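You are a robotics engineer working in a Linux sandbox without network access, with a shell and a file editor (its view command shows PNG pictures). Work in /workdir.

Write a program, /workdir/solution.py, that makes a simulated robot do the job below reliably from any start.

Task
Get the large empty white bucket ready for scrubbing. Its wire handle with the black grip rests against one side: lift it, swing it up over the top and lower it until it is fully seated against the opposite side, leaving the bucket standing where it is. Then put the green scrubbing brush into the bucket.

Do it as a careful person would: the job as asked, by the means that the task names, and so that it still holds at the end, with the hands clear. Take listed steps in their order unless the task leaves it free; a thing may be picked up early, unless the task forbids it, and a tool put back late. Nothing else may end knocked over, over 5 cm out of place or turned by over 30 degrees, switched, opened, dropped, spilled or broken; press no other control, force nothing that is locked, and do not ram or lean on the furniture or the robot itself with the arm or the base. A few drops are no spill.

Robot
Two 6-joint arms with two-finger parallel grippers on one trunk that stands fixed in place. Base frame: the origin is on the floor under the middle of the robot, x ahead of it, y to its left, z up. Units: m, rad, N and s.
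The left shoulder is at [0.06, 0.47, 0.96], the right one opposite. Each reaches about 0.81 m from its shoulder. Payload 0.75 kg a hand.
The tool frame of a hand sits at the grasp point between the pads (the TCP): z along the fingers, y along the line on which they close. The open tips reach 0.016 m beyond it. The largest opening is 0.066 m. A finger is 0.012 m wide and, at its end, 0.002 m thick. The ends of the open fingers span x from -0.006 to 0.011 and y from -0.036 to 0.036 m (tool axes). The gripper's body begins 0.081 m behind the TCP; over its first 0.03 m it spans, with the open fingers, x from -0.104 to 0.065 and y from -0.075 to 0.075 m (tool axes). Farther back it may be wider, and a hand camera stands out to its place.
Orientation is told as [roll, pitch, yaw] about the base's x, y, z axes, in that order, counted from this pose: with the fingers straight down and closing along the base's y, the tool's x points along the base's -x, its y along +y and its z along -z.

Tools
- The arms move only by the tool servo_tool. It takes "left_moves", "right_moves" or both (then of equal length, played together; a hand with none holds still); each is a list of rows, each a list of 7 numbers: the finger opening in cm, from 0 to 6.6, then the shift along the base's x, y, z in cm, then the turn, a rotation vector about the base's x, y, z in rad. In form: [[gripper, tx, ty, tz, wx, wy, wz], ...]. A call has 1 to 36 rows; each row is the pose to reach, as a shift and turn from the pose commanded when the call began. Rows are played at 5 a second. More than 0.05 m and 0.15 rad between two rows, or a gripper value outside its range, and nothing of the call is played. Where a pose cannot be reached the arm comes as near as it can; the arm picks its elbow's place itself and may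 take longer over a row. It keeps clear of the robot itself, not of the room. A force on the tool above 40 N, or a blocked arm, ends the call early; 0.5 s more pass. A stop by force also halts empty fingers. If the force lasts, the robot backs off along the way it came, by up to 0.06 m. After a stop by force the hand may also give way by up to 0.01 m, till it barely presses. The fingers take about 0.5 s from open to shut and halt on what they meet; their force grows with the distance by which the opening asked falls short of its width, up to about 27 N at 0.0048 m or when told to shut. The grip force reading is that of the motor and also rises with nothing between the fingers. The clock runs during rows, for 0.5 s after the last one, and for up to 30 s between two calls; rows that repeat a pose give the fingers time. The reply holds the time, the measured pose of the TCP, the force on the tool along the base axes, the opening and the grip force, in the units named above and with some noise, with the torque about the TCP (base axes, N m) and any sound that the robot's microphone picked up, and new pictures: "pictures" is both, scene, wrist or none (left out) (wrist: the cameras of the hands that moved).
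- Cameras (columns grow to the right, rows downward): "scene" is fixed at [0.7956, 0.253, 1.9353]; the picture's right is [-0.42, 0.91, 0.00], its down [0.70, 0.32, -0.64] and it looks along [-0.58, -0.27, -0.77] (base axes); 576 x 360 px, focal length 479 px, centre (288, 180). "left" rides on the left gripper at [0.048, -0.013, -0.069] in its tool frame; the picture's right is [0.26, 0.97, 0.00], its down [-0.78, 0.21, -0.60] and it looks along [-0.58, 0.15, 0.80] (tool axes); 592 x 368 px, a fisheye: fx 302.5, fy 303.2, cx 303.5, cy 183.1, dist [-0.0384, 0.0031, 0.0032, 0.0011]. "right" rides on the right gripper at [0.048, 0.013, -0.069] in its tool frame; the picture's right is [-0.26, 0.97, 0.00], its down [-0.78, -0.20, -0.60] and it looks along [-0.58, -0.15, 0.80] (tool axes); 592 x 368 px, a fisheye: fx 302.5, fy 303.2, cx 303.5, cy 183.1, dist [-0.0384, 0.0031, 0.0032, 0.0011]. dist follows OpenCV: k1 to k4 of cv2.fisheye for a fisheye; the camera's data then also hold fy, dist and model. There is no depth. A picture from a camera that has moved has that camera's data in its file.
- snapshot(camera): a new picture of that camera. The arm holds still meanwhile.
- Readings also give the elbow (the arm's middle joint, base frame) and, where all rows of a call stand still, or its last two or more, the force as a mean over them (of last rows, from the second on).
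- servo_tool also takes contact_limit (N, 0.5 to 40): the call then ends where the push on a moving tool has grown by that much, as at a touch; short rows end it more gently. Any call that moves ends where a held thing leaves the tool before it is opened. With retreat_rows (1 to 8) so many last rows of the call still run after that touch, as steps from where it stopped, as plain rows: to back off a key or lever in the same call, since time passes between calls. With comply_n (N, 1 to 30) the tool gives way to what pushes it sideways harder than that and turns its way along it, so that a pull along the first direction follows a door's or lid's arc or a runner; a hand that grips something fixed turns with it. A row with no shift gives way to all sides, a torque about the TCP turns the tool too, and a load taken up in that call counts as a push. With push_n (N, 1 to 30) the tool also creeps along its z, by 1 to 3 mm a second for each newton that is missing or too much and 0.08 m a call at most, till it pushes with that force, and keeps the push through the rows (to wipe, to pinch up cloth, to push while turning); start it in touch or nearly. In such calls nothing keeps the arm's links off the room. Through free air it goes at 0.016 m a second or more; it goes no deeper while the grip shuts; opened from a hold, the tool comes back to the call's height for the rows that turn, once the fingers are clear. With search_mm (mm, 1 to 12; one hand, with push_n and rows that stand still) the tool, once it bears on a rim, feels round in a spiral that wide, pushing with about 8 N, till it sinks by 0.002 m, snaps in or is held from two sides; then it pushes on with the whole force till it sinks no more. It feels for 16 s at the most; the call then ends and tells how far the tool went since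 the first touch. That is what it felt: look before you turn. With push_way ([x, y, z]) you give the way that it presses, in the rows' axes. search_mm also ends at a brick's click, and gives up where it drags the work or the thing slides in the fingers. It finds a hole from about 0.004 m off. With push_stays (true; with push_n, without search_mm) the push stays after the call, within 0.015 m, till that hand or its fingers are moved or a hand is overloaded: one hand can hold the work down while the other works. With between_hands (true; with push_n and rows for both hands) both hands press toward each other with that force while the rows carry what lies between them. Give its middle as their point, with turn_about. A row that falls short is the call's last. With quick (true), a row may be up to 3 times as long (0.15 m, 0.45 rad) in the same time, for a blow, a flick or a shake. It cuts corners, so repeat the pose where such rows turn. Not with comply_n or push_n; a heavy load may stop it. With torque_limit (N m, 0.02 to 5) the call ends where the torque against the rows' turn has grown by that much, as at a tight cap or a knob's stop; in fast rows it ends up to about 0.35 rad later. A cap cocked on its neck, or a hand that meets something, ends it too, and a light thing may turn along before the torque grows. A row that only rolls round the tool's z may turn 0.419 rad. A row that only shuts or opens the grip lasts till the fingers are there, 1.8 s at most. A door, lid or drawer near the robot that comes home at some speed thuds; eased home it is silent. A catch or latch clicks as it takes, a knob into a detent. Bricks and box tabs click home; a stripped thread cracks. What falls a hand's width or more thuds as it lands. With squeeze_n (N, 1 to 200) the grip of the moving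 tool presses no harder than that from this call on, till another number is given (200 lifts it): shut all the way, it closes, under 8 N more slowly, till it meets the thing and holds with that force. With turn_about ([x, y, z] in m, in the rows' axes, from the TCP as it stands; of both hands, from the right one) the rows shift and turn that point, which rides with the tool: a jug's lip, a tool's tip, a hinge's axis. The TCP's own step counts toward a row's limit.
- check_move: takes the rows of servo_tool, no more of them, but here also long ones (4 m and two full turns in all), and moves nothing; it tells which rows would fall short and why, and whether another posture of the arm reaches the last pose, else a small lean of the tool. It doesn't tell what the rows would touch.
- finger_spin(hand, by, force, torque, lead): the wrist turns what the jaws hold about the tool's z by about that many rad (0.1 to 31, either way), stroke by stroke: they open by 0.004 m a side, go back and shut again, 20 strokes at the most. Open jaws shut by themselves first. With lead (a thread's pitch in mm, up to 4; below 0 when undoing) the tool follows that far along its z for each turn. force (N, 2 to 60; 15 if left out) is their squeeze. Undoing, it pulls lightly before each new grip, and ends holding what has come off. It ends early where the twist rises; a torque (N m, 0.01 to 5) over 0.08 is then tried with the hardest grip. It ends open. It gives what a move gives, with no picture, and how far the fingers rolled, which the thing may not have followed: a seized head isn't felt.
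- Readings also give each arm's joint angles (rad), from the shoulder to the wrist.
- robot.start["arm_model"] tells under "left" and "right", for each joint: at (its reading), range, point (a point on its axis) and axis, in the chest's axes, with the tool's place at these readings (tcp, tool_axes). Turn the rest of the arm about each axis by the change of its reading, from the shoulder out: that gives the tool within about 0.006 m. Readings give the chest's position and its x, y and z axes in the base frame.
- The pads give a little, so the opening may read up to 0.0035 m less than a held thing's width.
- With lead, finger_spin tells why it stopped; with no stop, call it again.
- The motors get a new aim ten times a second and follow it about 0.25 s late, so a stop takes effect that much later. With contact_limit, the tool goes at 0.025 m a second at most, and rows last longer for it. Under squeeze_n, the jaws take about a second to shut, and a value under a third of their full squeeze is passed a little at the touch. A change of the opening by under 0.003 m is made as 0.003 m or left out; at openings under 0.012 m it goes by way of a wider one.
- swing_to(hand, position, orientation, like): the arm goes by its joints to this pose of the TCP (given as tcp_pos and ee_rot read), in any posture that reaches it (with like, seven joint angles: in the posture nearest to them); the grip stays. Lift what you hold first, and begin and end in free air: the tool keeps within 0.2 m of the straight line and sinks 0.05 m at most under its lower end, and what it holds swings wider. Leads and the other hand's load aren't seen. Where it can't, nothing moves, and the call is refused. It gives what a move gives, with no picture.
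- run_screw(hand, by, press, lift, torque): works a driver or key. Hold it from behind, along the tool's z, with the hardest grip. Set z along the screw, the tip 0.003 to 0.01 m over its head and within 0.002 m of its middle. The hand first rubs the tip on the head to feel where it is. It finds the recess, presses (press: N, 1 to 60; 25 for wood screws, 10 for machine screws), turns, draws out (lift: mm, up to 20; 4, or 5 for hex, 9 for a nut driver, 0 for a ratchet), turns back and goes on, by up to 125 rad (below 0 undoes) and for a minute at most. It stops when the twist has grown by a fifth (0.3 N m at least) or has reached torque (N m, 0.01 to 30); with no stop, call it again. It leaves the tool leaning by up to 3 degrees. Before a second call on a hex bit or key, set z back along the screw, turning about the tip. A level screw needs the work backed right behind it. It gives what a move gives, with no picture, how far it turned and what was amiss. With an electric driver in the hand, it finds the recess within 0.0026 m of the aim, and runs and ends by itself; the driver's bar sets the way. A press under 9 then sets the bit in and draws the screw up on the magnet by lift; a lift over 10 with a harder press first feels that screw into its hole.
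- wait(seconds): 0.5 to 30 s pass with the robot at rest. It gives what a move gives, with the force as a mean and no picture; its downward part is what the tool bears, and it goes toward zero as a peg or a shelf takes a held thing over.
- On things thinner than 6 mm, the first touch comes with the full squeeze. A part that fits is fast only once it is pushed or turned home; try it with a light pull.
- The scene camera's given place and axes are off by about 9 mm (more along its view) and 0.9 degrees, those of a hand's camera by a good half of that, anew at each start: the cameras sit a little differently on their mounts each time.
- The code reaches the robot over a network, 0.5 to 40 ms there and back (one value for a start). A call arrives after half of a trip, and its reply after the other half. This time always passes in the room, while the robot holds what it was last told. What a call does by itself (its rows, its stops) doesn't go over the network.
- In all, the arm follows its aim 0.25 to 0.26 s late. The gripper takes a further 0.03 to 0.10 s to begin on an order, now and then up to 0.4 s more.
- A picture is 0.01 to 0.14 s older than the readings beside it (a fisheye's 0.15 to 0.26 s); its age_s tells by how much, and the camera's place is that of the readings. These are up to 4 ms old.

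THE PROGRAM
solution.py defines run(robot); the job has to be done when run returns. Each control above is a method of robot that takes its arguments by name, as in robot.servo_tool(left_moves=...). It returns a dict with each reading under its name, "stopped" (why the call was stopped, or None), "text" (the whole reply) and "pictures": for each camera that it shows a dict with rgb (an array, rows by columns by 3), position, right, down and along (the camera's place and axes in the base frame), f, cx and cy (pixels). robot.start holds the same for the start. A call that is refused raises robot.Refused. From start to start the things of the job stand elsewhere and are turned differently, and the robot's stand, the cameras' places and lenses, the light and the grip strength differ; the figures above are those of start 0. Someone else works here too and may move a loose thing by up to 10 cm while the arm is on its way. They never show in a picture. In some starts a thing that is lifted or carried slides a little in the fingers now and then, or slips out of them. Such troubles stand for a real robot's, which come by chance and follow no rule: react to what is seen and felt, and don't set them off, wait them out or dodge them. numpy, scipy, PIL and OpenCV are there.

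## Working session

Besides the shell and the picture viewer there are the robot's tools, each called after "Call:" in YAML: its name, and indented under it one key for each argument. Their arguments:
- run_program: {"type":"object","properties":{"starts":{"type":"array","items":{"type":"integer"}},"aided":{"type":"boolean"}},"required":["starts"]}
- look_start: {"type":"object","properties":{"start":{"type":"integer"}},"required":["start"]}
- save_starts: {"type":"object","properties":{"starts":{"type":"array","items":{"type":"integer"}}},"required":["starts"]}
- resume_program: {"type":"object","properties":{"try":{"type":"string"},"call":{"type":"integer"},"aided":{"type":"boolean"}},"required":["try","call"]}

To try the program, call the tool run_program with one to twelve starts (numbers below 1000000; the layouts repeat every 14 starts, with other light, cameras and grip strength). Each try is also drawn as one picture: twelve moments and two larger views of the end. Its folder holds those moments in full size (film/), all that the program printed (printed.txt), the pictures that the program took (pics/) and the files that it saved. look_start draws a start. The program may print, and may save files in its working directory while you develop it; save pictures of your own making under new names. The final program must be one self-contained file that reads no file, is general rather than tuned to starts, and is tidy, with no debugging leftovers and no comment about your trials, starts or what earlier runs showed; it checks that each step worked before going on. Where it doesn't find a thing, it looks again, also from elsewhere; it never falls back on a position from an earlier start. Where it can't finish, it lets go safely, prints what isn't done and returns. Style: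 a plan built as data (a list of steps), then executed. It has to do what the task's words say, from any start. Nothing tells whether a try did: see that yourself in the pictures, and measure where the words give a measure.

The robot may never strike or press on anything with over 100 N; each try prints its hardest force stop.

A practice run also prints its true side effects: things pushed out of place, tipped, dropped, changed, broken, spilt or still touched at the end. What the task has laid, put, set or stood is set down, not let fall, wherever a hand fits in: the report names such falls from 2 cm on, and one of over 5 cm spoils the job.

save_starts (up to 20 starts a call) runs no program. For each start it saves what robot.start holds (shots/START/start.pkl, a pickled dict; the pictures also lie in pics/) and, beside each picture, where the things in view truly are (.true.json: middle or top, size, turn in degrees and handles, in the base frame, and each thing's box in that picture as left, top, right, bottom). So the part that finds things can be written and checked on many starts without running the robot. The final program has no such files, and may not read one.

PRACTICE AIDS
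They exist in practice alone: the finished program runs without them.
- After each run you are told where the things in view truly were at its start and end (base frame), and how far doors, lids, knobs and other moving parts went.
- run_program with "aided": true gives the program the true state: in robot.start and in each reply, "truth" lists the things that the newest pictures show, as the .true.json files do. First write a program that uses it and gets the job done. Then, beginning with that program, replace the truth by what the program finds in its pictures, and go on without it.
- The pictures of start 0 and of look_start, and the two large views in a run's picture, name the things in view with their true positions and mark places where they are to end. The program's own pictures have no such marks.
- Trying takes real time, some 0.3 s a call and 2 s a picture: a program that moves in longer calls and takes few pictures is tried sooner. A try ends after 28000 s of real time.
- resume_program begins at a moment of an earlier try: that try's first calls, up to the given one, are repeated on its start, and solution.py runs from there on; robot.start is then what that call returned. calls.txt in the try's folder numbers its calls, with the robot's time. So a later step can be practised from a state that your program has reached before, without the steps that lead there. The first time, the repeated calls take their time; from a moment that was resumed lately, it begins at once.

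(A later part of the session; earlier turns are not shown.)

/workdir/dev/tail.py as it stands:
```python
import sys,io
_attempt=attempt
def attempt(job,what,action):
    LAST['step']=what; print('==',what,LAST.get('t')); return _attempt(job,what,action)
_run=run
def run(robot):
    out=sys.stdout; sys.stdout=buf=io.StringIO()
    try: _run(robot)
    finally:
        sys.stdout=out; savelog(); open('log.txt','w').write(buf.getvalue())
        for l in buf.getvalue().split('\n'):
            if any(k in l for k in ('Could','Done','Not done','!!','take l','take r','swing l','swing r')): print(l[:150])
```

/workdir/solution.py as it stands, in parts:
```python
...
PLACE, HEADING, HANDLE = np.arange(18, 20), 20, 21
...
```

```bash
cd /workdir && cat src/e_swing.py | sed -n 1,60p; ls runs/044_start5015/pics | grep png | head -60; cat dev/mk.sh; cat dev/lg.sh; cat dev/sheet.py; ls dev
```

```text
# ----------------------------------------------------------------------------
# Swinging the handle: the wire lies on one finger while the hand rolls with it
# ----------------------------------------------------------------------------
PASSING_RIM, WELL_IN, NARROW = 0.1435, 0.135, 0.016
OVER_RIM, CLEAR_OF_RIM = 0.031, 0.048
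AFAR, BESIDE, UNDER = (-0.06, 0.055), (0.008, 0.016), (0.008, 0.0)  # fingertip below the wire, and out from it
WAY_OUT = (UNDER, (0.008, 0.025), (-0.02, 0.04))


@dataclass
class Swing:
    """Which hand takes which half of the wire, at what place (rad from the grip), and the fingers' slant toward
    the hinge at first and at last."""
    hand: str
    side: int
    flip: int
    place: float
    first_slant: float
    last_slant: float

    def angle_at(self, height, far):
        """Handle angle at which the wire is so high above the hinge where the finger bears it."""
        angle = np.arcsin(height / (WIRE_RADIUS * np.cos(self.place)))
        return np.pi - angle if far else angle

    def pose(self, angle, below=0.0, out=0.0, deeper=0.0):
        """TCP, tool axes (bucket's frame) and finger opening that bear the handle at these angles.

        Only the very fingertip fits between rim and wire. Over the top the fingers close round the wire, and on the
        way down they dip, so that the wire slides to their tip without dragging the bucket along.
        """
        angle = np.asarray(angle, float)
        slant = self.first_slant + (self.last_slant - self.first_slant) * np.interp(angle, [0.5, 2.3], [0, 1])
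        outward, onward = handle_axes(angle)

        def toward(azimuth):
            return np.cos(azimuth)[..., None] * outward + np.sin(azimuth)[..., None] * self.side * Y

        height = WIRE_RADIUS * np.cos(self.place) * np.sin(angle)
        radius = (np.interp(height, [OVER_RIM, CLEAR_OF_RIM], [PASSING_RIM - deeper, WELL_IN])
                  + 0.005 * abs(np.sin(slant)) + out)
        gap = np.interp(angle, [0.8, 1.3, 2.05, 2.45], [OPEN, NARROW, NARROW, OPEN])
        behind = np.clip((np.pi / 2 - angle) / 0.2, -1, 1)[..., None]
        under = behind * (WIRE_THICKNESS + np.asarray(below)[..., None])
        tip = HINGE_HEIGHT * Z + radius[..., None] * toward(self.place) - under * onward
        dip = np.interp(angle, [2.0, 2.6], [0, 0.36])[..., None] * np.cross(onward, toward(self.place))
        dipped = Rotation.from_rotvec(dip.reshape(-1, 3)).as_matrix().reshape(dip.shape + (3,))
        axes = dipped @ frame(-toward(self.place + slant), -self.side * onward)
        finger = FINGERTIP + behind * self.side * gap[..., None] / 2 * Y
        return tip - apply(axes, finger), axes, gap


def choose_swing(belief, hands):
    """The way to swing the handle that keeps best inside an arm's limits and nearest to square on the wire."""
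    slants = (-0.45, -0.3, -0.15, 0, 0.15, 0.3, 0.45, 0.6, 0.8, 1.0)
    shapes = np.array(list(itertools.product((0.5, 0.6, 0.7, 0.8, 0.9, 1.05), slants, slants)))
    awkward = 2 / np.cos(shapes[:, 0]) + (0.5 * abs(shapes[:, 1:]) + 0.5 * shapes[:, 1:] ** 2).sum(1)
    angles = np.pad(np.linspace(belief.mean[HANDLE], SEATED, 18), (2, len(WAY_OUT)), 'edge')
000_left.png
000_right.png
000_scene.png
004_scene.png
007_right.png
011_right.png
016_right.png
021_right.png
031_right.png
035_right.png
039_scene.png
043_right.png
046_right.png
051_right.png
056_right.png
071_right.png
074_right.png
079_scene.png
083_right.png
086_right.png
091_right.png
096_right.png
105_right.png
109_right.png
113_scene.png
116_right.png
120_right.png
125_right.png
129_right.png
142_right.png
145_right.png
149_right.png
152_right.png
155_right.png
159_right.png
165_right.png
172_right.png
175_right.png
180_left.png
183_scene.png
186_left.png
190_left.png
193_left.png
196_left.png
200_left.png
206_left.png
209_left.png
213_right.png
218_right.png
221_right.png
225_right.png
236_right.png
239_right.png
241_right.png
246_right.png
248_right.png
254_right.png
262_right.png
#!/bin/bash
cd /workdir; cat src/[a-y]_*.py dev/util.py dev/wrap.py src/z_run.py dev/tail.py "$@" > solution.py; python3 -m py_compile solution.py
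#!/bin/bash
# compact log
awk '{k=$1" "$2; if ($2=="brush" && k==p) {if ($4>q) {b=$0;q=$4}} else {if (b!="") print b; b=$0; q=$4}; p=k} END{print b}' /workdir/runs/$1/log.txt | sed -e 's/  */ /g' -e 's/\[ /[/g' -e 's/\. / /g' -e 's/\.\]/]/g' -e 's/array//g' | cut -c1-175
import cv2,sys,numpy as np,glob,os
def sheet(ims,out='dev/c.png',cols=3,scale=1.0):
    h=max(i.shape[0] for i in ims); w=max(i.shape[1] for i in ims)
    ims=[cv2.copyMakeBorder(i,0,h-i.shape[0],0,w-i.shape[1],0) for i in ims]
    while len(ims)%cols: ims.append(np.zeros_like(ims[0]))
    S=np.vstack([np.hstack(ims[i:i+cols]) for i in range(0,len(ims),cols)])
    if scale!=1: S=cv2.resize(S,None,fx=scale,fy=scale,interpolation=cv2.INTER_AREA if scale<1 else cv2.INTER_CUBIC)
    cv2.imwrite(out,S)
if __name__=='__main__':
    cols=int(sys.argv[1]); sc=float(sys.argv[2]); ims=[]
    for f in sys.argv[3:]:
        im=cv2.imread(f); cv2.putText(im,os.path.basename(f)[:-4],(5,20),0,0.6,(0,0,255),2); ims.append(im)
    sheet(ims,cols=cols,scale=sc)
ba.pkl
ba.py
ba2.py
bench1.py
bench2.py
brushfit.py
brushfit2.py
c.png
c1.png
c_new.py
cam0.py
crop.py
e1.py
e2.py
e3.py
e4.py
e5.py
e6.py
e7.py
e8.py
e9.py
ed.py
edge0.py
faults.py
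final_034.py
final_041.py
fing.py
fit0.py
hdr.py
held.py
hyp.py
hyp2.py
kin0.py
lg.sh
lib0.py
low.py
m_left_0.png
m_left_1.png
m_right_0.png
m_right_1.png
m_scene_0.png
m_scene_1.png
mk.sh
mont.py
plan14.py
sheet.py
sol_024.py
sol_030.py
sol_log.py
sw0.py
sw14.py
swingonly.py
t.py
tail.py
util.py
wrap.py
zoom.py
```

```bash
cd /workdir && P=runs/044_start5015/pics; python3 dev/sheet.py 3 0.85 $P/016_right.png $P/021_right.png $P/031_right.png $P/035_right.png $P/056_right.png $P/071_right.png $P/074_right.png $P/105_right.png $P/109_right.png $P/142_right.png $P/145_right.png $P/149_right.png; cat dev/wrap.py dev/tail.py; cat src/z_run.py
```

```text
LOG=[]; LAST={}
class Spy:
    def __init__(s,robot): s._r=robot; s.start=robot.start; s.Refused=robot.Refused; LAST['r']=robot.start
    def __getattr__(s,k):
        def f(**kw):
            r=getattr(s._r,k)(**kw); LAST['r']=r; LAST['t']=r.get('time',LAST.get('t'))
            if r.get('stopped') or 'out of reach' in r['text']: print('   !!',k,r['stopped'],[l for l in r['text'].split('\n') if 'reach' in l][:2])
            return r
        return f
def tr():
    r=LAST['r']
    if 'truth' not in r: return ''
    hd,bk=truth(r,'bucket handle'),truth(r,'bucket')
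    return (' | psi %.2f'%np.radians(90-hd['now']) if hd else '')+(' %s %.0f t%d'%(bk['centre'][:2],(bk['yaw']-90)%360,bk['tilt']) if bk else '')
_pic=Job.picture
def picture(s,name):
    v=_pic(s,name); LAST['v']=v; LOG.append((dumpview(v),copy.deepcopy(vars(s.belief)),LAST['r'].get('truth'),LAST.get('step'))); return v
Job.picture=picture
_seeing=Belief.seeing
def tipr(s,hand):
    B=s.belief; A=s.arms[hand]; p,R=A.pose; T=np.array([p+R@[xx,y*A.opening/2,.016] for y in (1,-1) for xx in(-.001,.004,.0088)])-[*B.centre,TABLE]; T=T[np.argsort(T[:,2])][:3]
    return 'r %.1f z %.1f'%(norm(T-HINGE_HEIGHT*Z).min()*1000,T[1,2]*1000)
def report(s,tag,pre=''):
    v=LAST['v']; B=s.belief; cv2.imwrite('fit%02d.jpg'%(len(LOG)-1),overlay(v,B,'        '+tag)); tips=''
    if v.name!='scene':
        tips=pre+' > '+tipr(s,v.name)
    print('%2d %-7s q %.2f'%(len(LOG)-1,tag,B.quality),v.name[0],(B.mean[ERRORS[v.name]]*1000).round(),tips,'psi %.2f'%B.mean[HANDLE],B.centre,'%.0f'%(np.degrees(B.mean[HEADING])%360),tr())
_look=Job.look_at_bucket
def look(s,*a,**k):
    pre=tipr(s,a[0])
    try: _look(s,*a,**k)
    except Trouble: report(s,'UNSEEN'); raise
    report(s,'look',pre)
Job.look_at_bucket=look
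_or=orient_bucket
def orient_bucket(*a):
    b,lead=_or(*a); print('   orient q %.2f lead %.0f'%(b.quality,lead)); return b,lead
def savelog(): pickle.dump(LOG,open('log.pkl','wb'))
def trb():
    r=LAST['r']
    if 'truth' not in r: return ''
    b=truth(r,'scrubbing brush')
    return ' | brush %s yaw %.0f tilt %d low %.3f'%(b['centre'],b['yaw'],b['tilt'],b['foot_top_z'][0]) if b else ''
_fb=fit_brush
def fit_brush(view,cam,pose,spread,reaches):
    S=_fb(view,cam,pose,spread,reaches)
    if len(reaches)==5:
        held=cam is view.mount; d=chained(inverted(pose),S.pose); J=LAST['J']; A=J.arms[view.name]
        cv2.imwrite('fit%02d.jpg'%(len(LOG)-1),boverlay(view,cam,S.pose,'        '+('held' if held else 'brush')))
        W=chained(A.pose,S.pose) if held else S.pose
        print('%2d %-7s q %.2f'%(len(LOG)-1,'held' if held else 'brush',S.quality),view.name[0],'d',(d[0]*1000).round(),rpy(d[1]),'at',W[0]+W[1]@BRUSH_MIDDLE,rpy(W[1]),'gap %.4f'%A.opening,trb())
    return S
_lb=locate_brush
def locate_brush(view,cam):
    S=_lb(view,cam); cv2.imwrite('fit%02d.jpg'%(len(LOG)-1),boverlay(view,cam,S and S.pose,'        locate'))
    print('%2d locate '%(len(LOG)-1),S and ('q %.2f'%S.quality,S.pose[0]+S.pose[1]@BRUSH_MIDDLE,rpy(S.pose[1])),trb()); return S
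def desc(g):
    z=g.pose[1][:,2]; end=np.sign(g.pose[0][0]); return '%s end%+d t%.0f cam-%s'%(g.hand[0],end,np.degrees(np.arcsin(abs(z[0]))),'out' if g.pose[1][0,0]*end>0 else 'in')
_tb=Job.take_brush
def take_brush(s,g): print('   take',desc(g)); _tb(s,g)
Job.take_brush=take_brush

_init=Job.__init__
def init(s,robot): _init(s,Spy(robot)); LAST['J']=s
Job.__init__=init
_fbk=Job.find_bucket
def fbk(s): _fbk(s); report(s,'found')
Job.find_bucket=fbk
_rh=recover_handle
def recover_handle(*a):
    b,lead=_rh(*a); print('   recover q %.2f lead %.0f psi %.2f'%(b.quality,lead,b.mean[HANDLE])); return b,lead
_cs=choose_swing
def choose_swing(b,h):
    w=_cs(b,h); print('   swing',w.hand,w.side,w.flip,w.place,w.first_slant,w.last_slant,[round(float(m[1]),2) for m in LAST['J'].mounts.values()]); return w
import sys,io
_attempt=attempt
def attempt(job,what,action):
    LAST['step']=what; print('==',what,LAST.get('t')); return _attempt(job,what,action)
_run=run
def run(robot):
    out=sys.stdout; sys.stdout=buf=io.StringIO()
    try: _run(robot)
    finally:
        sys.stdout=out; savelog(); open('log.txt','w').write(buf.getvalue())
        for l in buf.getvalue().split('\n'):
            if any(k in l for k in ('Could','Done','Not done','!!','take l','take r','swing l','swing r')): print(l[:150])


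# ----------------------------------------------------------------------------
# The plan, and carrying it out
# ----------------------------------------------------------------------------
@dataclass
class Step:
    """An action that checks its own result; the step to go back to if it fails; and when it isn't needed."""
    what: str
    action: Callable
    retry_from: str = None
    unless: Callable = None


PLAN = [
    Step('get the arms ready', Job.get_ready),
    Step('find the bucket', Job.find_bucket),
    Step('reach for the handle', Job.reach_for_wire, 'find the bucket', Job.handle_is_down),
    Step('lift the handle', Job.lift_handle, 'find the bucket', Job.handle_is_down),
    Step('swing the handle over the top', Job.swing_over, 'find the bucket', Job.handle_is_down),
    Step('lower the handle till it is seated', Job.lower_handle, 'find the bucket', Job.handle_is_down),
    Step('see the handle seated', Job.check_handle, 'find the bucket', Job.brush_is_taken),
    Step('find the brush', Job.find_brush, None, Job.brush_is_taken),
    Step('pick up the brush', Job.pick_up_brush, 'find the brush', Job.brush_is_taken),
    Step('get the brush into the better hand', Job.pass_brush, 'find the brush', Job.brush_is_in),
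    Step('bring the brush over the bucket', Job.bring_over_bucket, 'find the bucket', Job.brush_is_in),
    Step('set the brush down in the bucket', Job.set_down_brush, 'find the bucket', Job.brush_is_in),
    Step('see the brush in the bucket', Job.check_brush, 'find the brush', Job.brush_is_in),
    Step('take the hands clear', Job.clear_hands),
]
TRIES_PER_STEP = 7


def attempt(job, what, action):
    """Runs an action of the job; if it fails, prints why and gives False."""
    try:
        action(job)
        return True
    except (Trouble, job.robot.Refused, np.linalg.LinAlgError) as trouble:
        print(f'Could not {what}: {trouble}.')
        return False


def run(robot):
    job, names, failures = Job(robot), [step.what for step in PLAN], Counter()
    index = 0
    while index < len(PLAN):
        step = PLAN[index]
        if (step.unless and step.unless(job)) or attempt(job, step.what, step.action):
            index += 1
            continue
        failures[step.what] += 1
        attempt(job, 'back off', Job.back_off)
        if failures[step.what] == TRIES_PER_STEP:
            if job.holder:
                attempt(job, 'lay the brush aside', Job.lay_brush_aside)
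            attempt(job, 'take the hands clear', Job.clear_hands)
            print('Not done: ' + '; '.join(names[index:]) + '.')
            return
        index = names.index(step.retry_from or step.what)
    print('Done: the handle is seated on the other side and the brush is in the bucket.')
```

View /workdir/dev/c.png

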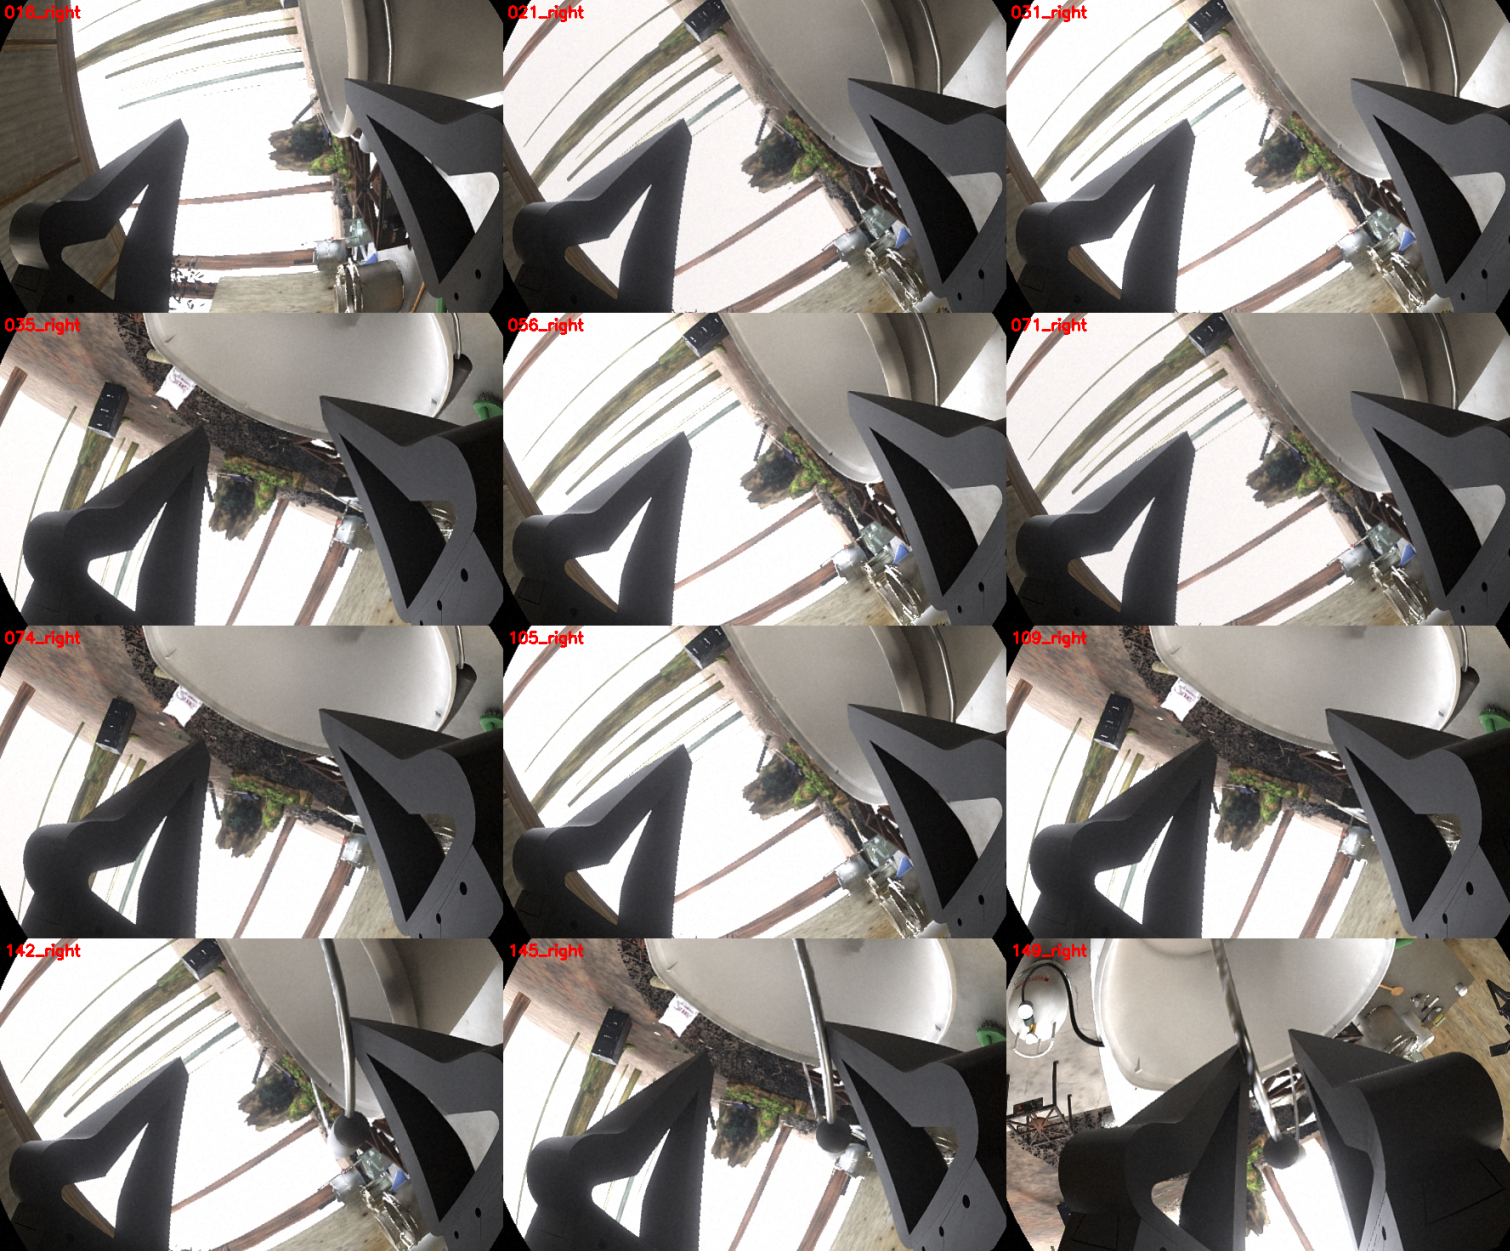

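```bash
cd /workdir && cp solution.py dev/final_044.py && cat > dev/x1.py <<'EOF'

_best=best
def best(bs):
    bs=list(bs)
    if sys._getframe(1).f_code.co_name=='look_at_bucket':
        print('   hyp',' '.join('[psi %.2f s %.1f q %.2f]'%(b.mean[HANDLE],b.support,b.quality) for b in bs))
    return _best(bs)
EOF
dev/mk.sh dev/x1.py && cat dev/util.py && sed -n 330,460p src/j_job.py
```

```text
import pickle
np.set_printoptions(suppress=True,linewidth=200,precision=3)
def truth(r,name):
    t=r['truth']; t=t['things'] if isinstance(t,dict) else t
    t=[x for x in t if x['name']==name]
    return t[0] if t else None
def dots(im,uv,col=(255,0,0),k=1,r=1):
    for u in uv:
        if abs(u).max()<3000: cv2.circle(im,(int((u[0]+.5)*k*8-4),int((u[1]+.5)*k*8-4)),int(r*8),col,-1,cv2.LINE_AA,3)
def dumpview(v): return vars(v)|{'lens':vars(v.lens),'tones':0,'green':0,'is_green':0}
def loadview(d):
    v=View.__new__(View); v.__dict__.update(d); v.lens=Lens.__new__(Lens); v.lens.__dict__.update(d['lens']); v.tones=even_tones(v.rgb); v.green,v.is_green=greenness(v.rgb); return v
def look_q(A,eye,target,cl,mount):
    a=unit(target-eye); best=None
    F=frame(a,np.array([.45,.89,.3]))@turn(2,np.arange(0,6.28,.1))@turn(0,-.25); R=F@mount[1].T; p=eye-R@mount[0]
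    for flip in (1,-1):
        q,room=inverse(A.hand,p,R,flip); ok=(room>.1)&(cl(q)>.02)
        for x in q[ok]:
            c=abs(x-A.q).sum()+2*(flip<0)
            if best is None or c<best[0]: best=c,x
def loadpic(f):
    import json
    d=json.load(open(f[:-4]+'.json')); d['rgb']=cv2.imread(f)[...,::-1].copy(); return d
def overlay(v,B,tag='',gamma=.7):
    x=B.mean[np.r_[ERRORS[v.name],18:22]]; eye=(v.pose(x[:6])[0]-[x[6],x[7],TABLE])@turn(2,x[8]); o=bucket_outline(eye,x[9])
    im=(255*(v.rgb[...,::-1]/255)**gamma).astype(np.uint8).copy(); dots(im,v.pixels(x[:6],posed(o[0][o[3]>0],x[9])@turn(2,x[8]).T+[x[6],x[7],TABLE]),(0,0,255),1,.6); cv2.putText(im,tag,(5,20),0,.6,(0,200,0),2); return im
def boverlay(v,cam,pose,tag='',gamma=.7):
    im=(255*(v.rgb[...,::-1]/255)**gamma).astype(np.uint8).copy()
    if pose is not None:
        o=brush_outline((cam[0]-pose[0])@pose[1]); dots(im,v.lens.pixels((o[0][o[3]>0]@pose[1].T+pose[0]-cam[0])@cam[1]),(0,0,255),1,.6)
    cv2.putText(im,tag,(5,20),0,.6,(0,200,255),2); return im
def rpy(R): return np.degrees(Rotation.from_matrix(R).as_euler('xyz')).round()
        self.clear_hands()
        view = self.picture('scene')
        bench = [np.array([0.42, y, TABLE]) for y in (0.25, 0.5, 0.05, -0.3)]
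        for place in green_places(view, self.camera(view)) + bench:
            hand = min(OTHER, key=lambda hand: norm(SHOULDER[hand] - place))
            toward = SHOULDER[hand] - place
            self.park(OTHER[hand])
            if self.aim_camera(hand, place, np.arctan2(toward[1], toward[0]), 0.09, 0.28):
                view = self.picture(hand)
                seen = locate_brush(view, self.camera(view))
                if seen and norm(seen.pose[0][:2] - self.belief.centre) > FOOT_RADIUS:
                    self.brush = seen.pose
                    return
        self.check_brush()

    def pick_up_brush(self):
        self.takers = placing_grasps(self.belief.centre)
        grasp = choose_pick(self.brush, self.belief.centre, self.takers)
        self.park(OTHER[grasp.hand])
        self.take_brush(grasp)
        tcp, axes = self.arms[grasp.hand].pose
        self.arms[grasp.hand].move(tcp + 0.05 * Z, axes)
        self.check_hold()

    def pass_brush(self):
        """Gives the brush to the other hand if that one can set it down better."""
        giver, arm = Grasp(self.holder, inverted(self.held), AJAR), self.arms[self.holder]
        cost, _, taker, meeting = plan_passing([giver], self.takers, self.belief.centre)
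        alone = plan_descent(self.holder, self.held, self.belief.centre)[0]
        if not np.isfinite(min(cost, alone)):
            self.lay_brush_aside()
            raise Trouble('the brush has to be taken in another way')
        self.park(OTHER[self.holder])
        if cost < alone:
            self.travel(giver.hand, *giver.tool(meeting))
            self.check_hold()
            giver = Grasp(self.holder, inverted(self.held), AJAR)
            arm.move(*giver.tool(meeting), within=0.004)
            self.travel(taker.hand, *taker.tool(meeting, STAND_OFF))
            self.brush = chained(arm.pose, self.held)
            self.look_at_brush(taker.hand, 0.025, 0.12)
            tcp, axes = arm.pose
            arm.move(tcp + meeting[0] - self.brush[0], axes)
            self.brush = self.brush[0] + arm.pose[0] - tcp, self.brush[1]
            self.take_brush(taker)
            self.let_go(giver)
            self.park(giver.hand)
            self.check_hold()

    def bring_over_bucket(self):
        tcp, axes = self.descent()
        self.travel(self.holder, tcp[0], axes[0])
        self.check_hold()
        self.look_at_bucket(self.holder, reaches=(50, 24, 12, 6, 3))

    def set_down_brush(self):
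        """Lowers the brush till it bears on the bucket's floor, and only then opens the fingers."""
        arm = self.arms[self.holder]
        tcp, axes = self.way_in[arm.hand] = self.descent()
        third = len(tcp) // 3
        arm.move(tcp[0], axes[0])
        arm.trace(tcp[:third], axes[:third])
        self.look_at_bucket(arm.hand)
        self.check_hold()
        tcp, axes = self.way_in[arm.hand] = self.descent()
        arm.move(tcp[third], axes[third])
        arm.trace(tcp[third:], axes[third:], step=0.007)
        arm.move(tcp[-1], axes[-1], within=0.003)
        self.check_hold()
        position, axes = chained(arm.pose, self.held)
        above = (position + BRUSH_CORNERS @ axes.T)[:, 2].min() - BUCKET_FLOOR
        arm.move(arm.pose[0] - np.clip(above + 0.003, 0.007, 0.016) * Z, arm.pose[1], step=0.004)
        arm.grip(AJAR)
        self.hold(None, None)
        self.brush = None
        self.retrace(arm)
        arm.grip(OPEN)

    def check_brush(self):
        """Looks into the bucket for the brush, with either hand."""
        for hand in sorted(OTHER, key=lambda hand: norm(self.arms[hand].pose[0][:2] - self.belief.centre)):
            toward = SHOULDER[hand][:2] - self.belief.centre
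            self.park(OTHER[hand])
            if self.overlook_bucket(hand, np.arctan2(toward[1], toward[0]), 0.08):
                view = self.picture(hand)
                self.in_bucket = any(norm(place[:2] - self.belief.centre) < RIM_RADIUS
                                     for place in green_places(view, self.camera(view)))
                if self.in_bucket:
                    return
        raise Trouble('the brush is not to be seen in the bucket')

    def clear_hands(self):
        for hand in sorted(OTHER, key=lambda hand: self.arms[hand].pose[0][2], reverse=True):
            self.park(hand)
```

Call:
run_program:
  starts: [5015,5009,5007]
  aided: true

```text
start 5015: the program ran to its end; ended at 210 s after 138 calls; force stops 0; side effects: none; picture: runs/045_start5015/film.png
truly, at the start (base frame, m): bucket handle middle [0.364, 0.019, 1.098], turned to 93.0 degrees (shut 93.0, open -93.0); scrubbing brush middle [0.387, 0.36, 0.902], turned -54.0 degrees; bucket middle [0.444, -0.087, 0.992], turned -143.0 degrees; wooden spoon middle [0.56, 0.58, 0.868], turned 88.0 degrees
truly, at the end (base frame, m): bucket handle middle [0.524, -0.193, 1.098], turned to -93.0 degrees (shut 93.0, open -93.0); scrubbing brush middle [0.452, -0.078, 0.906], turned -135.0 degrees; bucket middle [0.444, -0.088, 0.992], turned -143.0 degrees; wooden spoon middle [0.56, 0.58, 0.868], turned 88.0 degrees
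truly, parts that move: bucket handle turns from 93 (shut) to -93 (open) degrees: 93 at the start, -93 to 93 on the way, -93 at the end; bench burner knob turns from 0 (shut) to 160 (open) degrees: 0 at the start, 0 to 0 on the way, 0 at the end; bench burner spark button slides from 0 (shut) to 6 (open) mm: -0 at the start, -0 to -0 on the way, -0 at the end
   swing right 1 1 0.6 0.0 0.0 [0.92, 0.91]
   swing right 1 1 0.6 0.0 0.0 [0.92, 0.91]
   take l end-1 t45 cam-in
   take r end+1 t30 cam-out
Done: the handle is seated on the other side and the brush is in the bucket.

start 5009: the program ran to its end; ended at 316 s after 193 calls; force stops 0; side effects: none; picture: runs/045_start5009/film.png
truly, at the start (base frame, m): bucket handle middle [0.251, -0.107, 1.098], turned to 93.0 degrees (shut 93.0, open -93.0); scrubbing brush middle [0.473, 0.309, 0.902], turned -29.0 degrees; bucket middle [0.381, -0.079, 0.992], turned -78.0 degrees; wooden spoon middle [0.505, 0.58, 0.868], turned 88.0 degrees; bench burner knob middle [0.632, 0.378, 0.923], turned to 0.0 degrees (shut 0.0, open 160.0)
truly, at the end (base frame, m): bucket handle middle [0.51, -0.05, 1.098], turned to -93.0 degrees (shut 93.0, open -93.0); scrubbing brush middle [0.382, -0.077, 0.906], turned -126.0 degrees; bucket middle [0.38, -0.078, 0.992], turned -78.0 degrees; wooden spoon middle [0.505, 0.58, 0.868], turned 88.0 degrees; bench burner knob middle [0.632, 0.378, 0.923], turned to 0.0 degrees (shut 0.0, open 160.0)
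truly, parts that move: bucket handle turns from 93 (shut) to -93 (open) degrees: 93 at the start, -93 to 93 on the way, -93 at the end; bench burner knob turns from 0 (shut) to 160 (open) degrees: 0 at the start, 0 to 0 on the way, 0 at the end; bench burner spark button slides from 0 (shut) to 6 (open) mm: -0 at the start, -0 to -0 on the way, -0 at the end
   swing left -1 1 0.7 0.0 0.45 [0.87, 0.86]
   swing left -1 1 0.7 0.0 0.45 [0.87, 0.86]
   take l end-1 t58 cam-in
   !! servo_tool stopped in row 5 (left hand): the held thing left the tool; the commanded pose is now the measured one []
Could not pick up the brush: the left arm was stopped.
   take l end-1 t58 cam-in
   !! servo_tool stopped in row 5 (left hand): the held thing left the tool; the commanded pose is now the measured one []
Could not pick up the brush: the left arm was stopped.
   take l end-1 t58 cam-in
   take r end+1 t15 cam-out
Done: the handle is seated on the other side and the brush is in the bucket.

start 5007: the program ran to its end; ended at 408 s after 260 calls; force stops 0; side effects: brush on the floor; picture: runs/045_start5007/film.png
truly, at the start (base frame, m): bucket handle middle [0.442, 0.078, 1.098], turned to 93.0 degrees (shut 93.0, open -93.0); scrubbing brush middle [0.494, 0.234, 0.902], turned -69.0 degrees; bucket middle [0.49, -0.046, 0.992], turned -159.0 degrees; wooden spoon middle [0.55, 0.58, 0.868], turned 88.0 degrees
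truly, at the end (base frame, m): bucket handle middle [0.534, -0.17, 1.098], turned to -93.0 degrees (shut 93.0, open -93.0); scrubbing brush middle [0.281, 0.111, 0.026], turned 97.0 degrees; bucket middle [0.488, -0.046, 0.992], turned -160.0 degrees; wooden spoon middle [0.55, 0.58, 0.868], turned 88.0 degrees
truly, parts that move: bucket handle turns from 93 (shut) to -93 (open) degrees: 93 at the start, -93 to 93 on the way, -93 at the end; bench burner spark button slides from 0 (shut) to 6 (open) mm: -0 at the start, -0 to -0 on the way, -0 at the end; bench burner knob turns from 0 (shut) to 160 (open) degrees: 0 at the start, 0 to 0 on the way, 0 at the end
   swing right 1 1 0.7 0.6 0.0 [0.93, 0.86]
   swing right 1 1 0.7 0.6 0.0 [0.93, 0.86]
   take l end-1 t58 cam-out
   !! servo_tool stopped in row 8 (left hand): the held thing left the tool; the commanded pose is now the measured one []
Could not get the brush into the better hand: the left arm was stopped on its way.
Could not find the brush: the brush is not to be seen in the bucket.
Could not find the brush: the brush is not to be seen in the bucket.
Could not find the brush: the brush is not to be seen in the bucket.
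Could not find the brush: the brush is not to be seen in the bucket.
Could not find the brush: the brush is not to be seen in the bucket.
Could not find the brush: the brush is not to be seen in the bucket.
Could not find the brush: the brush is not to be seen in the bucket.
Not done: find the brush; pick up the brush; get the brush into the better hand; bring the brush over the bucket; set the brush down in the bucket; se
```

```bash
cd /workdir && cp dev/final_044.py solution.py; dev/lg.sh 045_start5007 | grep -v hyp | sed -n 1,70p; echo; dev/lg.sh 045_start5015 | sed -n 1,50p
```

```text
== get the arms ready None
== find the bucket 2.1
 orient q 0.65 lead 23
 1 found q 0.65 r [-2 -17 -13 14 0 29] > r 306.3 z 465.6 psi -0.05 [0.489 -0.059] 108 | psi -0.05 [0.49, -0.046] 111 t0
== reach for the handle 8.1
 swing right 1 1 0.7 0.6 0.0 [0.93, 0.86]
 2 look q 0.60 r [0 4 -13 5 -19 41] r 259.8 z 396.2 > r 260.4 z 389.2 psi -0.06 [0.498 -0.051] 108 | psi -0.05 [0.49, -0.046] 111 t0
 swing right 1 1 0.7 0.6 0.0 [0.93, 0.86]
 3 look q 0.62 r [-16 -3 -7 45 -36 0] r 205.8 z 294.6 > r 192.3 z 288.3 psi -0.05 [0.496 -0.046] 110 | psi -0.05 [0.49, -0.046] 111 t0
== lift the handle 21.2
 4 look q 0.61 r [-13 -0 -6 41 -33 -0] r 149.8 z 292.3 > r 151.0 z 290.5 psi -0.06 [0.496 -0.046] 110 | psi -0.05 [0.49, -0.046] 111 t0
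 5 look q 0.59 r [-8 -5 -6 47 -18 -5] r 136.9 z 286.6 > r 139.2 z 288.2 psi 0.43 [0.497 -0.045] 110 | psi 0.42 [0.49, -0.046] 111 t0
== swing the handle over the top 41.9
 6 look q 0.68 r [-10 -5 -6 42 -24 -2] r 136.3 z 334.2 > r 136.7 z 336.4 psi 1.03 [0.497 -0.044] 110 | psi 1.03 [0.49, -0.046] 111 t0
 7 look q 0.65 r [-12 0 -16 33 -7 7] r 136.7 z 343.4 > r 134.5 z 343.4 psi 1.91 [0.496 -0.048] 110 | psi 1.92 [0.49, -0.046] 111 t0
 8 look q 0.59 r [-16 3 -24 34 -3 12] r 134.6 z 315.6 > r 135.1 z 315.6 psi 2.36 [0.496 -0.047] 110 | psi 2.38 [0.489, -0.046] 111 t0
 9 look q 0.63 r [-18 5 -16 41 -16 5] r 136.1 z 287.5 > r 137.7 z 285.2 psi 2.70 [0.497 -0.044] 111 | psi 2.71 [0.489, -0.046] 111 t0
== lower the handle till it is seated 61.6
10 look q 0.59 r [-19 8 -15 43 -19 -3] r 143.3 z 272.9 > r 144.2 z 271.3 psi 2.87 [0.497 -0.043] 111 | psi 2.87 [0.489, -0.046] 111 t0
11 look q 0.59 r [-19 6 -17 37 -15 -0] r 145.2 z 259.3 > r 146.0 z 260.5 psi 2.98 [0.497 -0.042] 111 | psi 3.00 [0.489, -0.046] 110 t0
12 look q 0.60 r [-20 7 -11 38 -20 4] r 184.0 z 257.1 > r 184.0 z 254.3 psi 3.20 [0.497 -0.042] 111 | psi 3.19 [0.488, -0.046] 110 t0
== see the handle seated 78.9
13 look q 0.59 r [-18 6 -18 46 -15 -25] r 303.1 z 454.5 > r 305.5 z 457.1 psi 3.20 [0.496 -0.043] 110 | psi 3.19 [0.488, -0.046] 110 t0
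14 look q 0.56 l [-3 -11 -12 33 30 -43] r 290.6 z 443.4 > r 291.8 z 445.7 psi 3.19 [0.491 -0.037] 111 | psi 3.19 [0.488, -0.046] 110 t0
== find the brush 93.1
16 locate ('q 0.75', ([0.492, 0.247, 0.902]), ([1., 0., -68])) | brush [0.494, 0.234, 0.902] yaw -69 tilt 0 low 0.860
== pick up the brush 102.0
 take l end-1 t58 cam-out
17 brush q 0.57 l d [15 45 -2] [1 1 -1] at [0.54 0.251 0.901] [1 1 -69] gap 0.0661 | brush [0.541, 0.251, 0.902] yaw -68 tilt 0 low 0.860
18 brush q 0.66 l d [-2 -1 1] [-1 1 0] at [0.537 0.252 0.902] [0 1 -68] gap 0.0661 | brush [0.541, 0.251, 0.902] yaw -68 tilt 0 low 0.860
19 brush q 0.62 l d [1 -2 1] [-0 -0 -0] at [0.536 0.251 0.903] [-0 1 -68] gap 0.0661 | brush [0.541, 0.251, 0.902] yaw -68 tilt 0 low 0.860
20 brush q 0.60 l d [4 -0 2] [-1 1 -1] at [0.536 0.248 0.905] [-1 2 -69] gap 0.0560 | brush [0.541, 0.251, 0.902] yaw -68 tilt 0 low 0.860
21 held q 0.59 l d [0 1 1] [-0 -0 -1] at [0.539 0.25 0.952] [-1 3 -70] gap 0.0248 | brush [0.545, 0.252, 0.949] yaw -69 tilt 1 low 0.906
21 held q 0.60 l d [-1 1 -6] [-1 17 -1] at [0.539 0.25 0.952] [-1 3 -70] gap 0.0248 | brush [0.545, 0.252, 0.949] yaw -69 tilt 1 low 0.906
21 held q 0.58 l d [-1 1 8] [-0 -17 -1] at [0.539 0.25 0.952] [-1 3 -70] gap 0.0248 | brush [0.545, 0.252, 0.949] yaw -69 tilt 1 low 0.906
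21 held q 0.23 l d [0 2 -2] [-1 -9 7] at [0.549 0.233 0.977] [-7 -40 -59] gap 0.0248 | brush [0.545, 0.252, 0.949] yaw -69 tilt 1 low 0.906
21 held q 0.06 l d [2 -3 2] [-1 -2 0] at [0.527 0.269 0.939] [-2 35 -69] gap 0.0248 | brush [0.545, 0.252, 0.949] yaw -69 tilt 1 low 0.906
21 held q 0.20 l d [2 -0 1] [6 4 8] at [0.549 0.237 0.988] [-3 -44 -57] gap 0.0248 | brush [0.545, 0.252, 0.949] yaw -69 tilt 1 low 0.906
21 held q 0.18 l d [-1 0 6] [5 0 -6] at [0.528 0.283 0.944] [-4 54 -80] gap 0.0248 | brush [0.545, 0.252, 0.949] yaw -69 tilt 1 low 0.906
== get the brush into the better hand 129.0
 !! servo_tool stopped in row 8 (left hand): the held thing left the tool; the commanded pose is now the measured one []
Could not get the brush into the better hand: the left arm was stopped on its way.
== back off 132.2
== find the brush 136.4
23 locate None | brush [0.281, 0.111, 0.026] yaw 97 tilt 106 low -0.021
24 locate None | brush [0.281, 0.111, 0.026] yaw 97 tilt 106 low -0.021
25 locate None | brush [0.281, 0.111, 0.026] yaw 97 tilt 106 low -0.021
26 locate None | brush [0.281, 0.111, 0.026] yaw 97 tilt 106 low -0.021
Could not find the brush: the brush is not to be seen in the bucket.
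== back off 174.5
== find the brush 176.1
30 locate None | brush [0.281, 0.111, 0.026] yaw 97 tilt 106 low -0.021
31 locate None | brush [0.281, 0.111, 0.026] yaw 97 tilt 106 low -0.021
32 locate None | brush [0.281, 0.111, 0.026] yaw 97 tilt 106 low -0.021
33 locate None | brush [0.281, 0.111, 0.026] yaw 97 tilt 106 low -0.021
Could not find the brush: the brush is not to be seen in the bucket.
== back off 212.4
== find the brush 214.0
37 locate None | brush [0.281, 0.111, 0.026] yaw 97 tilt 106 low -0.021
38 locate None | brush [0.281, 0.111, 0.026] yaw 97 tilt 106 low -0.021
39 locate None | brush [0.281, 0.111, 0.026] yaw 97 tilt 106 low -0.021
40 locate None | brush [0.281, 0.111, 0.026] yaw 97 tilt 106 low -0.021
Could not find the brush: the brush is not to be seen in the bucket.
== back off 250.0
== find the brush 251.6
44 locate None | brush [0.281, 0.111, 0.026] yaw 97 tilt 106 low -0.021
45 locate None | brush [0.281, 0.111, 0.026] yaw 97 tilt 106 low -0.021
46 locate None | brush [0.281, 0.111, 0.026] yaw 97 tilt 106 low -0.021
47 locate None | brush [0.281, 0.111, 0.026] yaw 97 tilt 106 low -0.021
Could not find the brush: the brush is not to be seen in the bucket.

== get the arms ready None
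== find the bucket 1.6
 orient q 0.63 lead 23
 1 found q 0.63 r [0 -5 -2 11 17 11] > r 311.7 z 450.1 psi -0.06 [0.439 -0.083] 126 | psi -0.05 [0.444, -0.087] 127 t0
== reach for the handle 7.6
 swing right 1 1 0.6 0.0 0.0 [0.92, 0.91]
 hyp [psi -0.06 s 95.9 q 0.66] [psi -0.06 s 83.1 q 0.66]
 2 look q 0.66 r [1 -6 -2 8 18 12] r 292.6 z 447.9 > r 293.3 z 449.2 psi -0.06 [0.439 -0.083] 126 | psi -0.05 [0.444, -0.087] 127 t0
 swing right 1 1 0.6 0.0 0.0 [0.92, 0.91]
 hyp [psi -0.06 s 36.7 q 0.67] [psi -0.06 s 24.6 q 0.67]
 3 look q 0.67 r [1 -2 -1 15 13 11] r 207.0 z 292.2 > r 207.9 z 288.2 psi -0.06 [0.44 -0.082] 126 | psi -0.05 [0.444, -0.087] 127 t0
== lift the handle 20.6
 hyp [psi -0.06 s 46.7 q 0.75] [psi -0.06 s 36.9 q 0.76]
 4 look q 0.75 r [-4 2 -8 19 7 5] r 151.4 z 293.3 > r 147.4 z 292.9 psi -0.06 [0.438 -0.083] 126 | psi -0.05 [0.444, -0.087] 127 t0
 hyp [psi -0.06 s 39.1 q 0.66] [psi 0.40 s 65.5 q 0.61] [psi -0.05 s 25.2 q 0.64] [psi 0.40 s 53.5 q 0.61]
 5 look q 0.61 r [-4 6 -8 16 7 8] r 136.4 z 287.5 > r 134.8 z 286.7 psi 0.40 [0.438 -0.085] 127 | psi 0.41 [0.444, -0.087] 127 t0
== swing the handle over the top 41.1
 hyp [psi -0.06 s 23.2 q 0.50] [psi 0.80 s 43.9 q 0.57] [psi 1.01 s 62.6 q 0.59] [psi 1.14 s 41.5 q 0.49] [psi 3.19 s 33.1 q 0.71] [psi -0.05 s 16.6 q 0.54] [psi 0.79 s 34.2 q
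 6 look q 0.59 r [-4 -4 -11 20 33 7] r 134.8 z 337.2 > r 139.1 z 340.6 psi 1.01 [0.437 -0.088] 127 | psi 1.00 [0.444, -0.087] 127 t0
 hyp [psi -0.05 s 31.7 q 0.71] [psi 1.84 s 34.7 q 0.45] [psi 1.93 s 58.1 q 0.56] [psi 2.17 s 37.6 q 0.52] [psi 3.20 s 31.9 q 0.57] [psi -0.05 s 22.9 q 0.72] [psi 1.89 s 24.5 q
 7 look q 0.56 r [-4 -15 -6 12 45 19] r 137.8 z 352.0 > r 141.3 z 352.0 psi 1.93 [0.437 -0.087] 127 | psi 1.93 [0.444, -0.088] 127 t0
 hyp [psi -0.05 s 33.9 q 0.67] [psi 2.08 s 44.2 q 0.49] [psi 2.38 s 75.3 q 0.62] [psi 2.37 s 71.9 q 0.60] [psi 3.19 s 25.9 q 0.50] [psi -0.05 s 28.7 q 0.68] [psi 2.07 s 33.1 q
 8 look q 0.62 r [-3 -12 4 7 26 14] r 135.2 z 321.5 > r 131.2 z 318.0 psi 2.38 [0.437 -0.089] 127 | psi 2.39 [0.444, -0.088] 127 t0
 hyp [psi -0.05 s 37.0 q 0.60] [psi 2.66 s 43.7 q 0.45] [psi 2.73 s 93.8 q 0.64] [psi 2.73 s 92.6 q 0.64] [psi 3.20 s 33.7 q 0.53] [psi -0.05 s 29.9 q 0.63] [psi 2.73 s 81.0 q
 9 look q 0.64 r [-5 -4 0 16 27 5] r 134.8 z 286.0 > r 136.6 z 284.5 psi 2.73 [0.437 -0.087] 127 | psi 2.74 [0.444, -0.088] 127 t0
== lower the handle till it is seated 60.3
 hyp [psi 2.88 s 89.4 q 0.61] [psi 3.20 s 35.3 q 0.49] [psi 2.88 s 78.6 q 0.62] [psi 3.20 s 24.8 q 0.49]
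10 look q 0.61 r [-6 -5 -2 17 29 9] r 142.8 z 272.9 > r 144.2 z 274.2 psi 2.88 [0.438 -0.086] 128 | psi 2.89 [0.444, -0.088] 127 t0
 hyp [psi 3.03 s 75.8 q 0.60] [psi 3.19 s 30.9 q 0.44] [psi 3.03 s 63.9 q 0.59] [psi 3.18 s 26.2 q 0.48]
11 look q 0.60 r [-6 -3 -2 18 28 7] r 145.0 z 258.2 > r 145.2 z 256.5 psi 3.03 [0.438 -0.085] 128 | psi 3.04 [0.444, -0.088] 127 t0
 hyp [psi 2.99 s 50.2 q 0.51] [psi 3.20 s 75.7 q 0.60] [psi 2.91 s 31.5 q 0.46] [psi 3.20 s 64.2 q 0.60]
12 look q 0.60 r [-6 -0 0 16 25 7] r 185.7 z 254.1 > r 185.2 z 252.2 psi 3.20 [0.438 -0.086] 128 | psi 3.19 [0.444, -0.088] 127 t0
== see the handle seated 76.7
 hyp [psi -0.07 s 54.0 q 0.53] [psi 3.19 s 74.7 q 0.62] [psi -0.06 s 46.4 q 0.55] [psi 3.18 s 63.9 q 0.62]
13 look q 0.62 r [-8 -4 -10 17 29 9] r 291.2 z 445.4 > r 293.7 z 447.7 psi 3.19 [0.437 -0.086] 128 | psi 3.19 [0.444, -0.088] 127 t0
 hyp [psi -0.05 s 36.2 q 0.43] [psi 3.19 s 56.9 q 0.58] [psi -0.05 s 23.0 q 0.42] [psi 3.19 s 45.1 q 0.58]
14 look q 0.58 l [-2 -12 -9 14 22 29] r 294.4 z 447.6 > r 299.9 z 450.8 psi 3.19 [0.436 -0.084] 128 | psi 3.19 [0.444, -0.088] 127 t0
== find the brush 92.2
16 locate ('q 0.65', ([0.382, 0.36 , 0.901]), ([-1., -3., -55])) | brush [0.387, 0.36, 0.902] yaw -54 tilt 0 low 0.860
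== pick up the brush 100.0
 take l end-1 t45 cam-in
17 brush q 0.74 l d [11 4 13] [1 1 1] at [0.392 0.356 0.913] [0 -1 -55] gap 0.0661 | brush [0.387, 0.36, 0.902] yaw -54 tilt 0 low 0.860
18 brush q 0.72 l d [0 -0 -1] [-0 0 -0] at [0.392 0.355 0.913] [-0 -1 -55] gap 0.0661 | brush [0.387, 0.36, 0.902] yaw -54 tilt 0 low 0.860
19 brush q 0.71 l d [-1 -0 -1] [0 -0 -0] at [0.391 0.355 0.912] [-0 -2 -55] gap 0.0661 | brush [0.387, 0.36, 0.902] yaw -54 tilt 0 low 0.860
20 brush q 0.64 l d [-2 0 -1] [0 -0 0] at [0.39 0.356 0.911] [0 -2 -55] gap 0.0560 | brush [0.387, 0.36, 0.902] yaw -54 tilt 0 low 0.860
21 held q 0.63 l d [1 0 1] [-1 1 -1] at [0.39 0.357 0.96 ] [-0 -1 -56] gap 0.0252 | brush [0.389, 0.361, 0.952] yaw -55 tilt 0 low 0.909
21 held q 0.63 l d [-1 0 9] [-1 -16 -1] at [0.39 0.357 0.96 ] [-0 -0 -56] gap 0.0252 | brush [0.389, 0.361, 0.952] yaw -55 tilt 0 low 0.909
21 held q 0.62 l d [1 0 -8] [-1 18 -1] at [0.39 0.358 0.96 ] [-0 -1 -56] gap 0.0252 | brush [0.389, 0.361, 0.952] yaw -55 tilt 0 low 0.909
21 held q 0.23 l d [2 -8 0] [4 -0 -14] at [0.373 0.37 0.943] [-4 32 -71] gap 0.0252 | brush [0.389, 0.361, 0.952] yaw -55 tilt 0 low 0.909
21 held q 0.27 l d [-1 -2 4] [-2 10 -3] at [0.389 0.355 0.984] [1 -26 -59] gap 0.0252 | brush [0.389, 0.361, 0.952] yaw -55 tilt 0 low 0.909
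```

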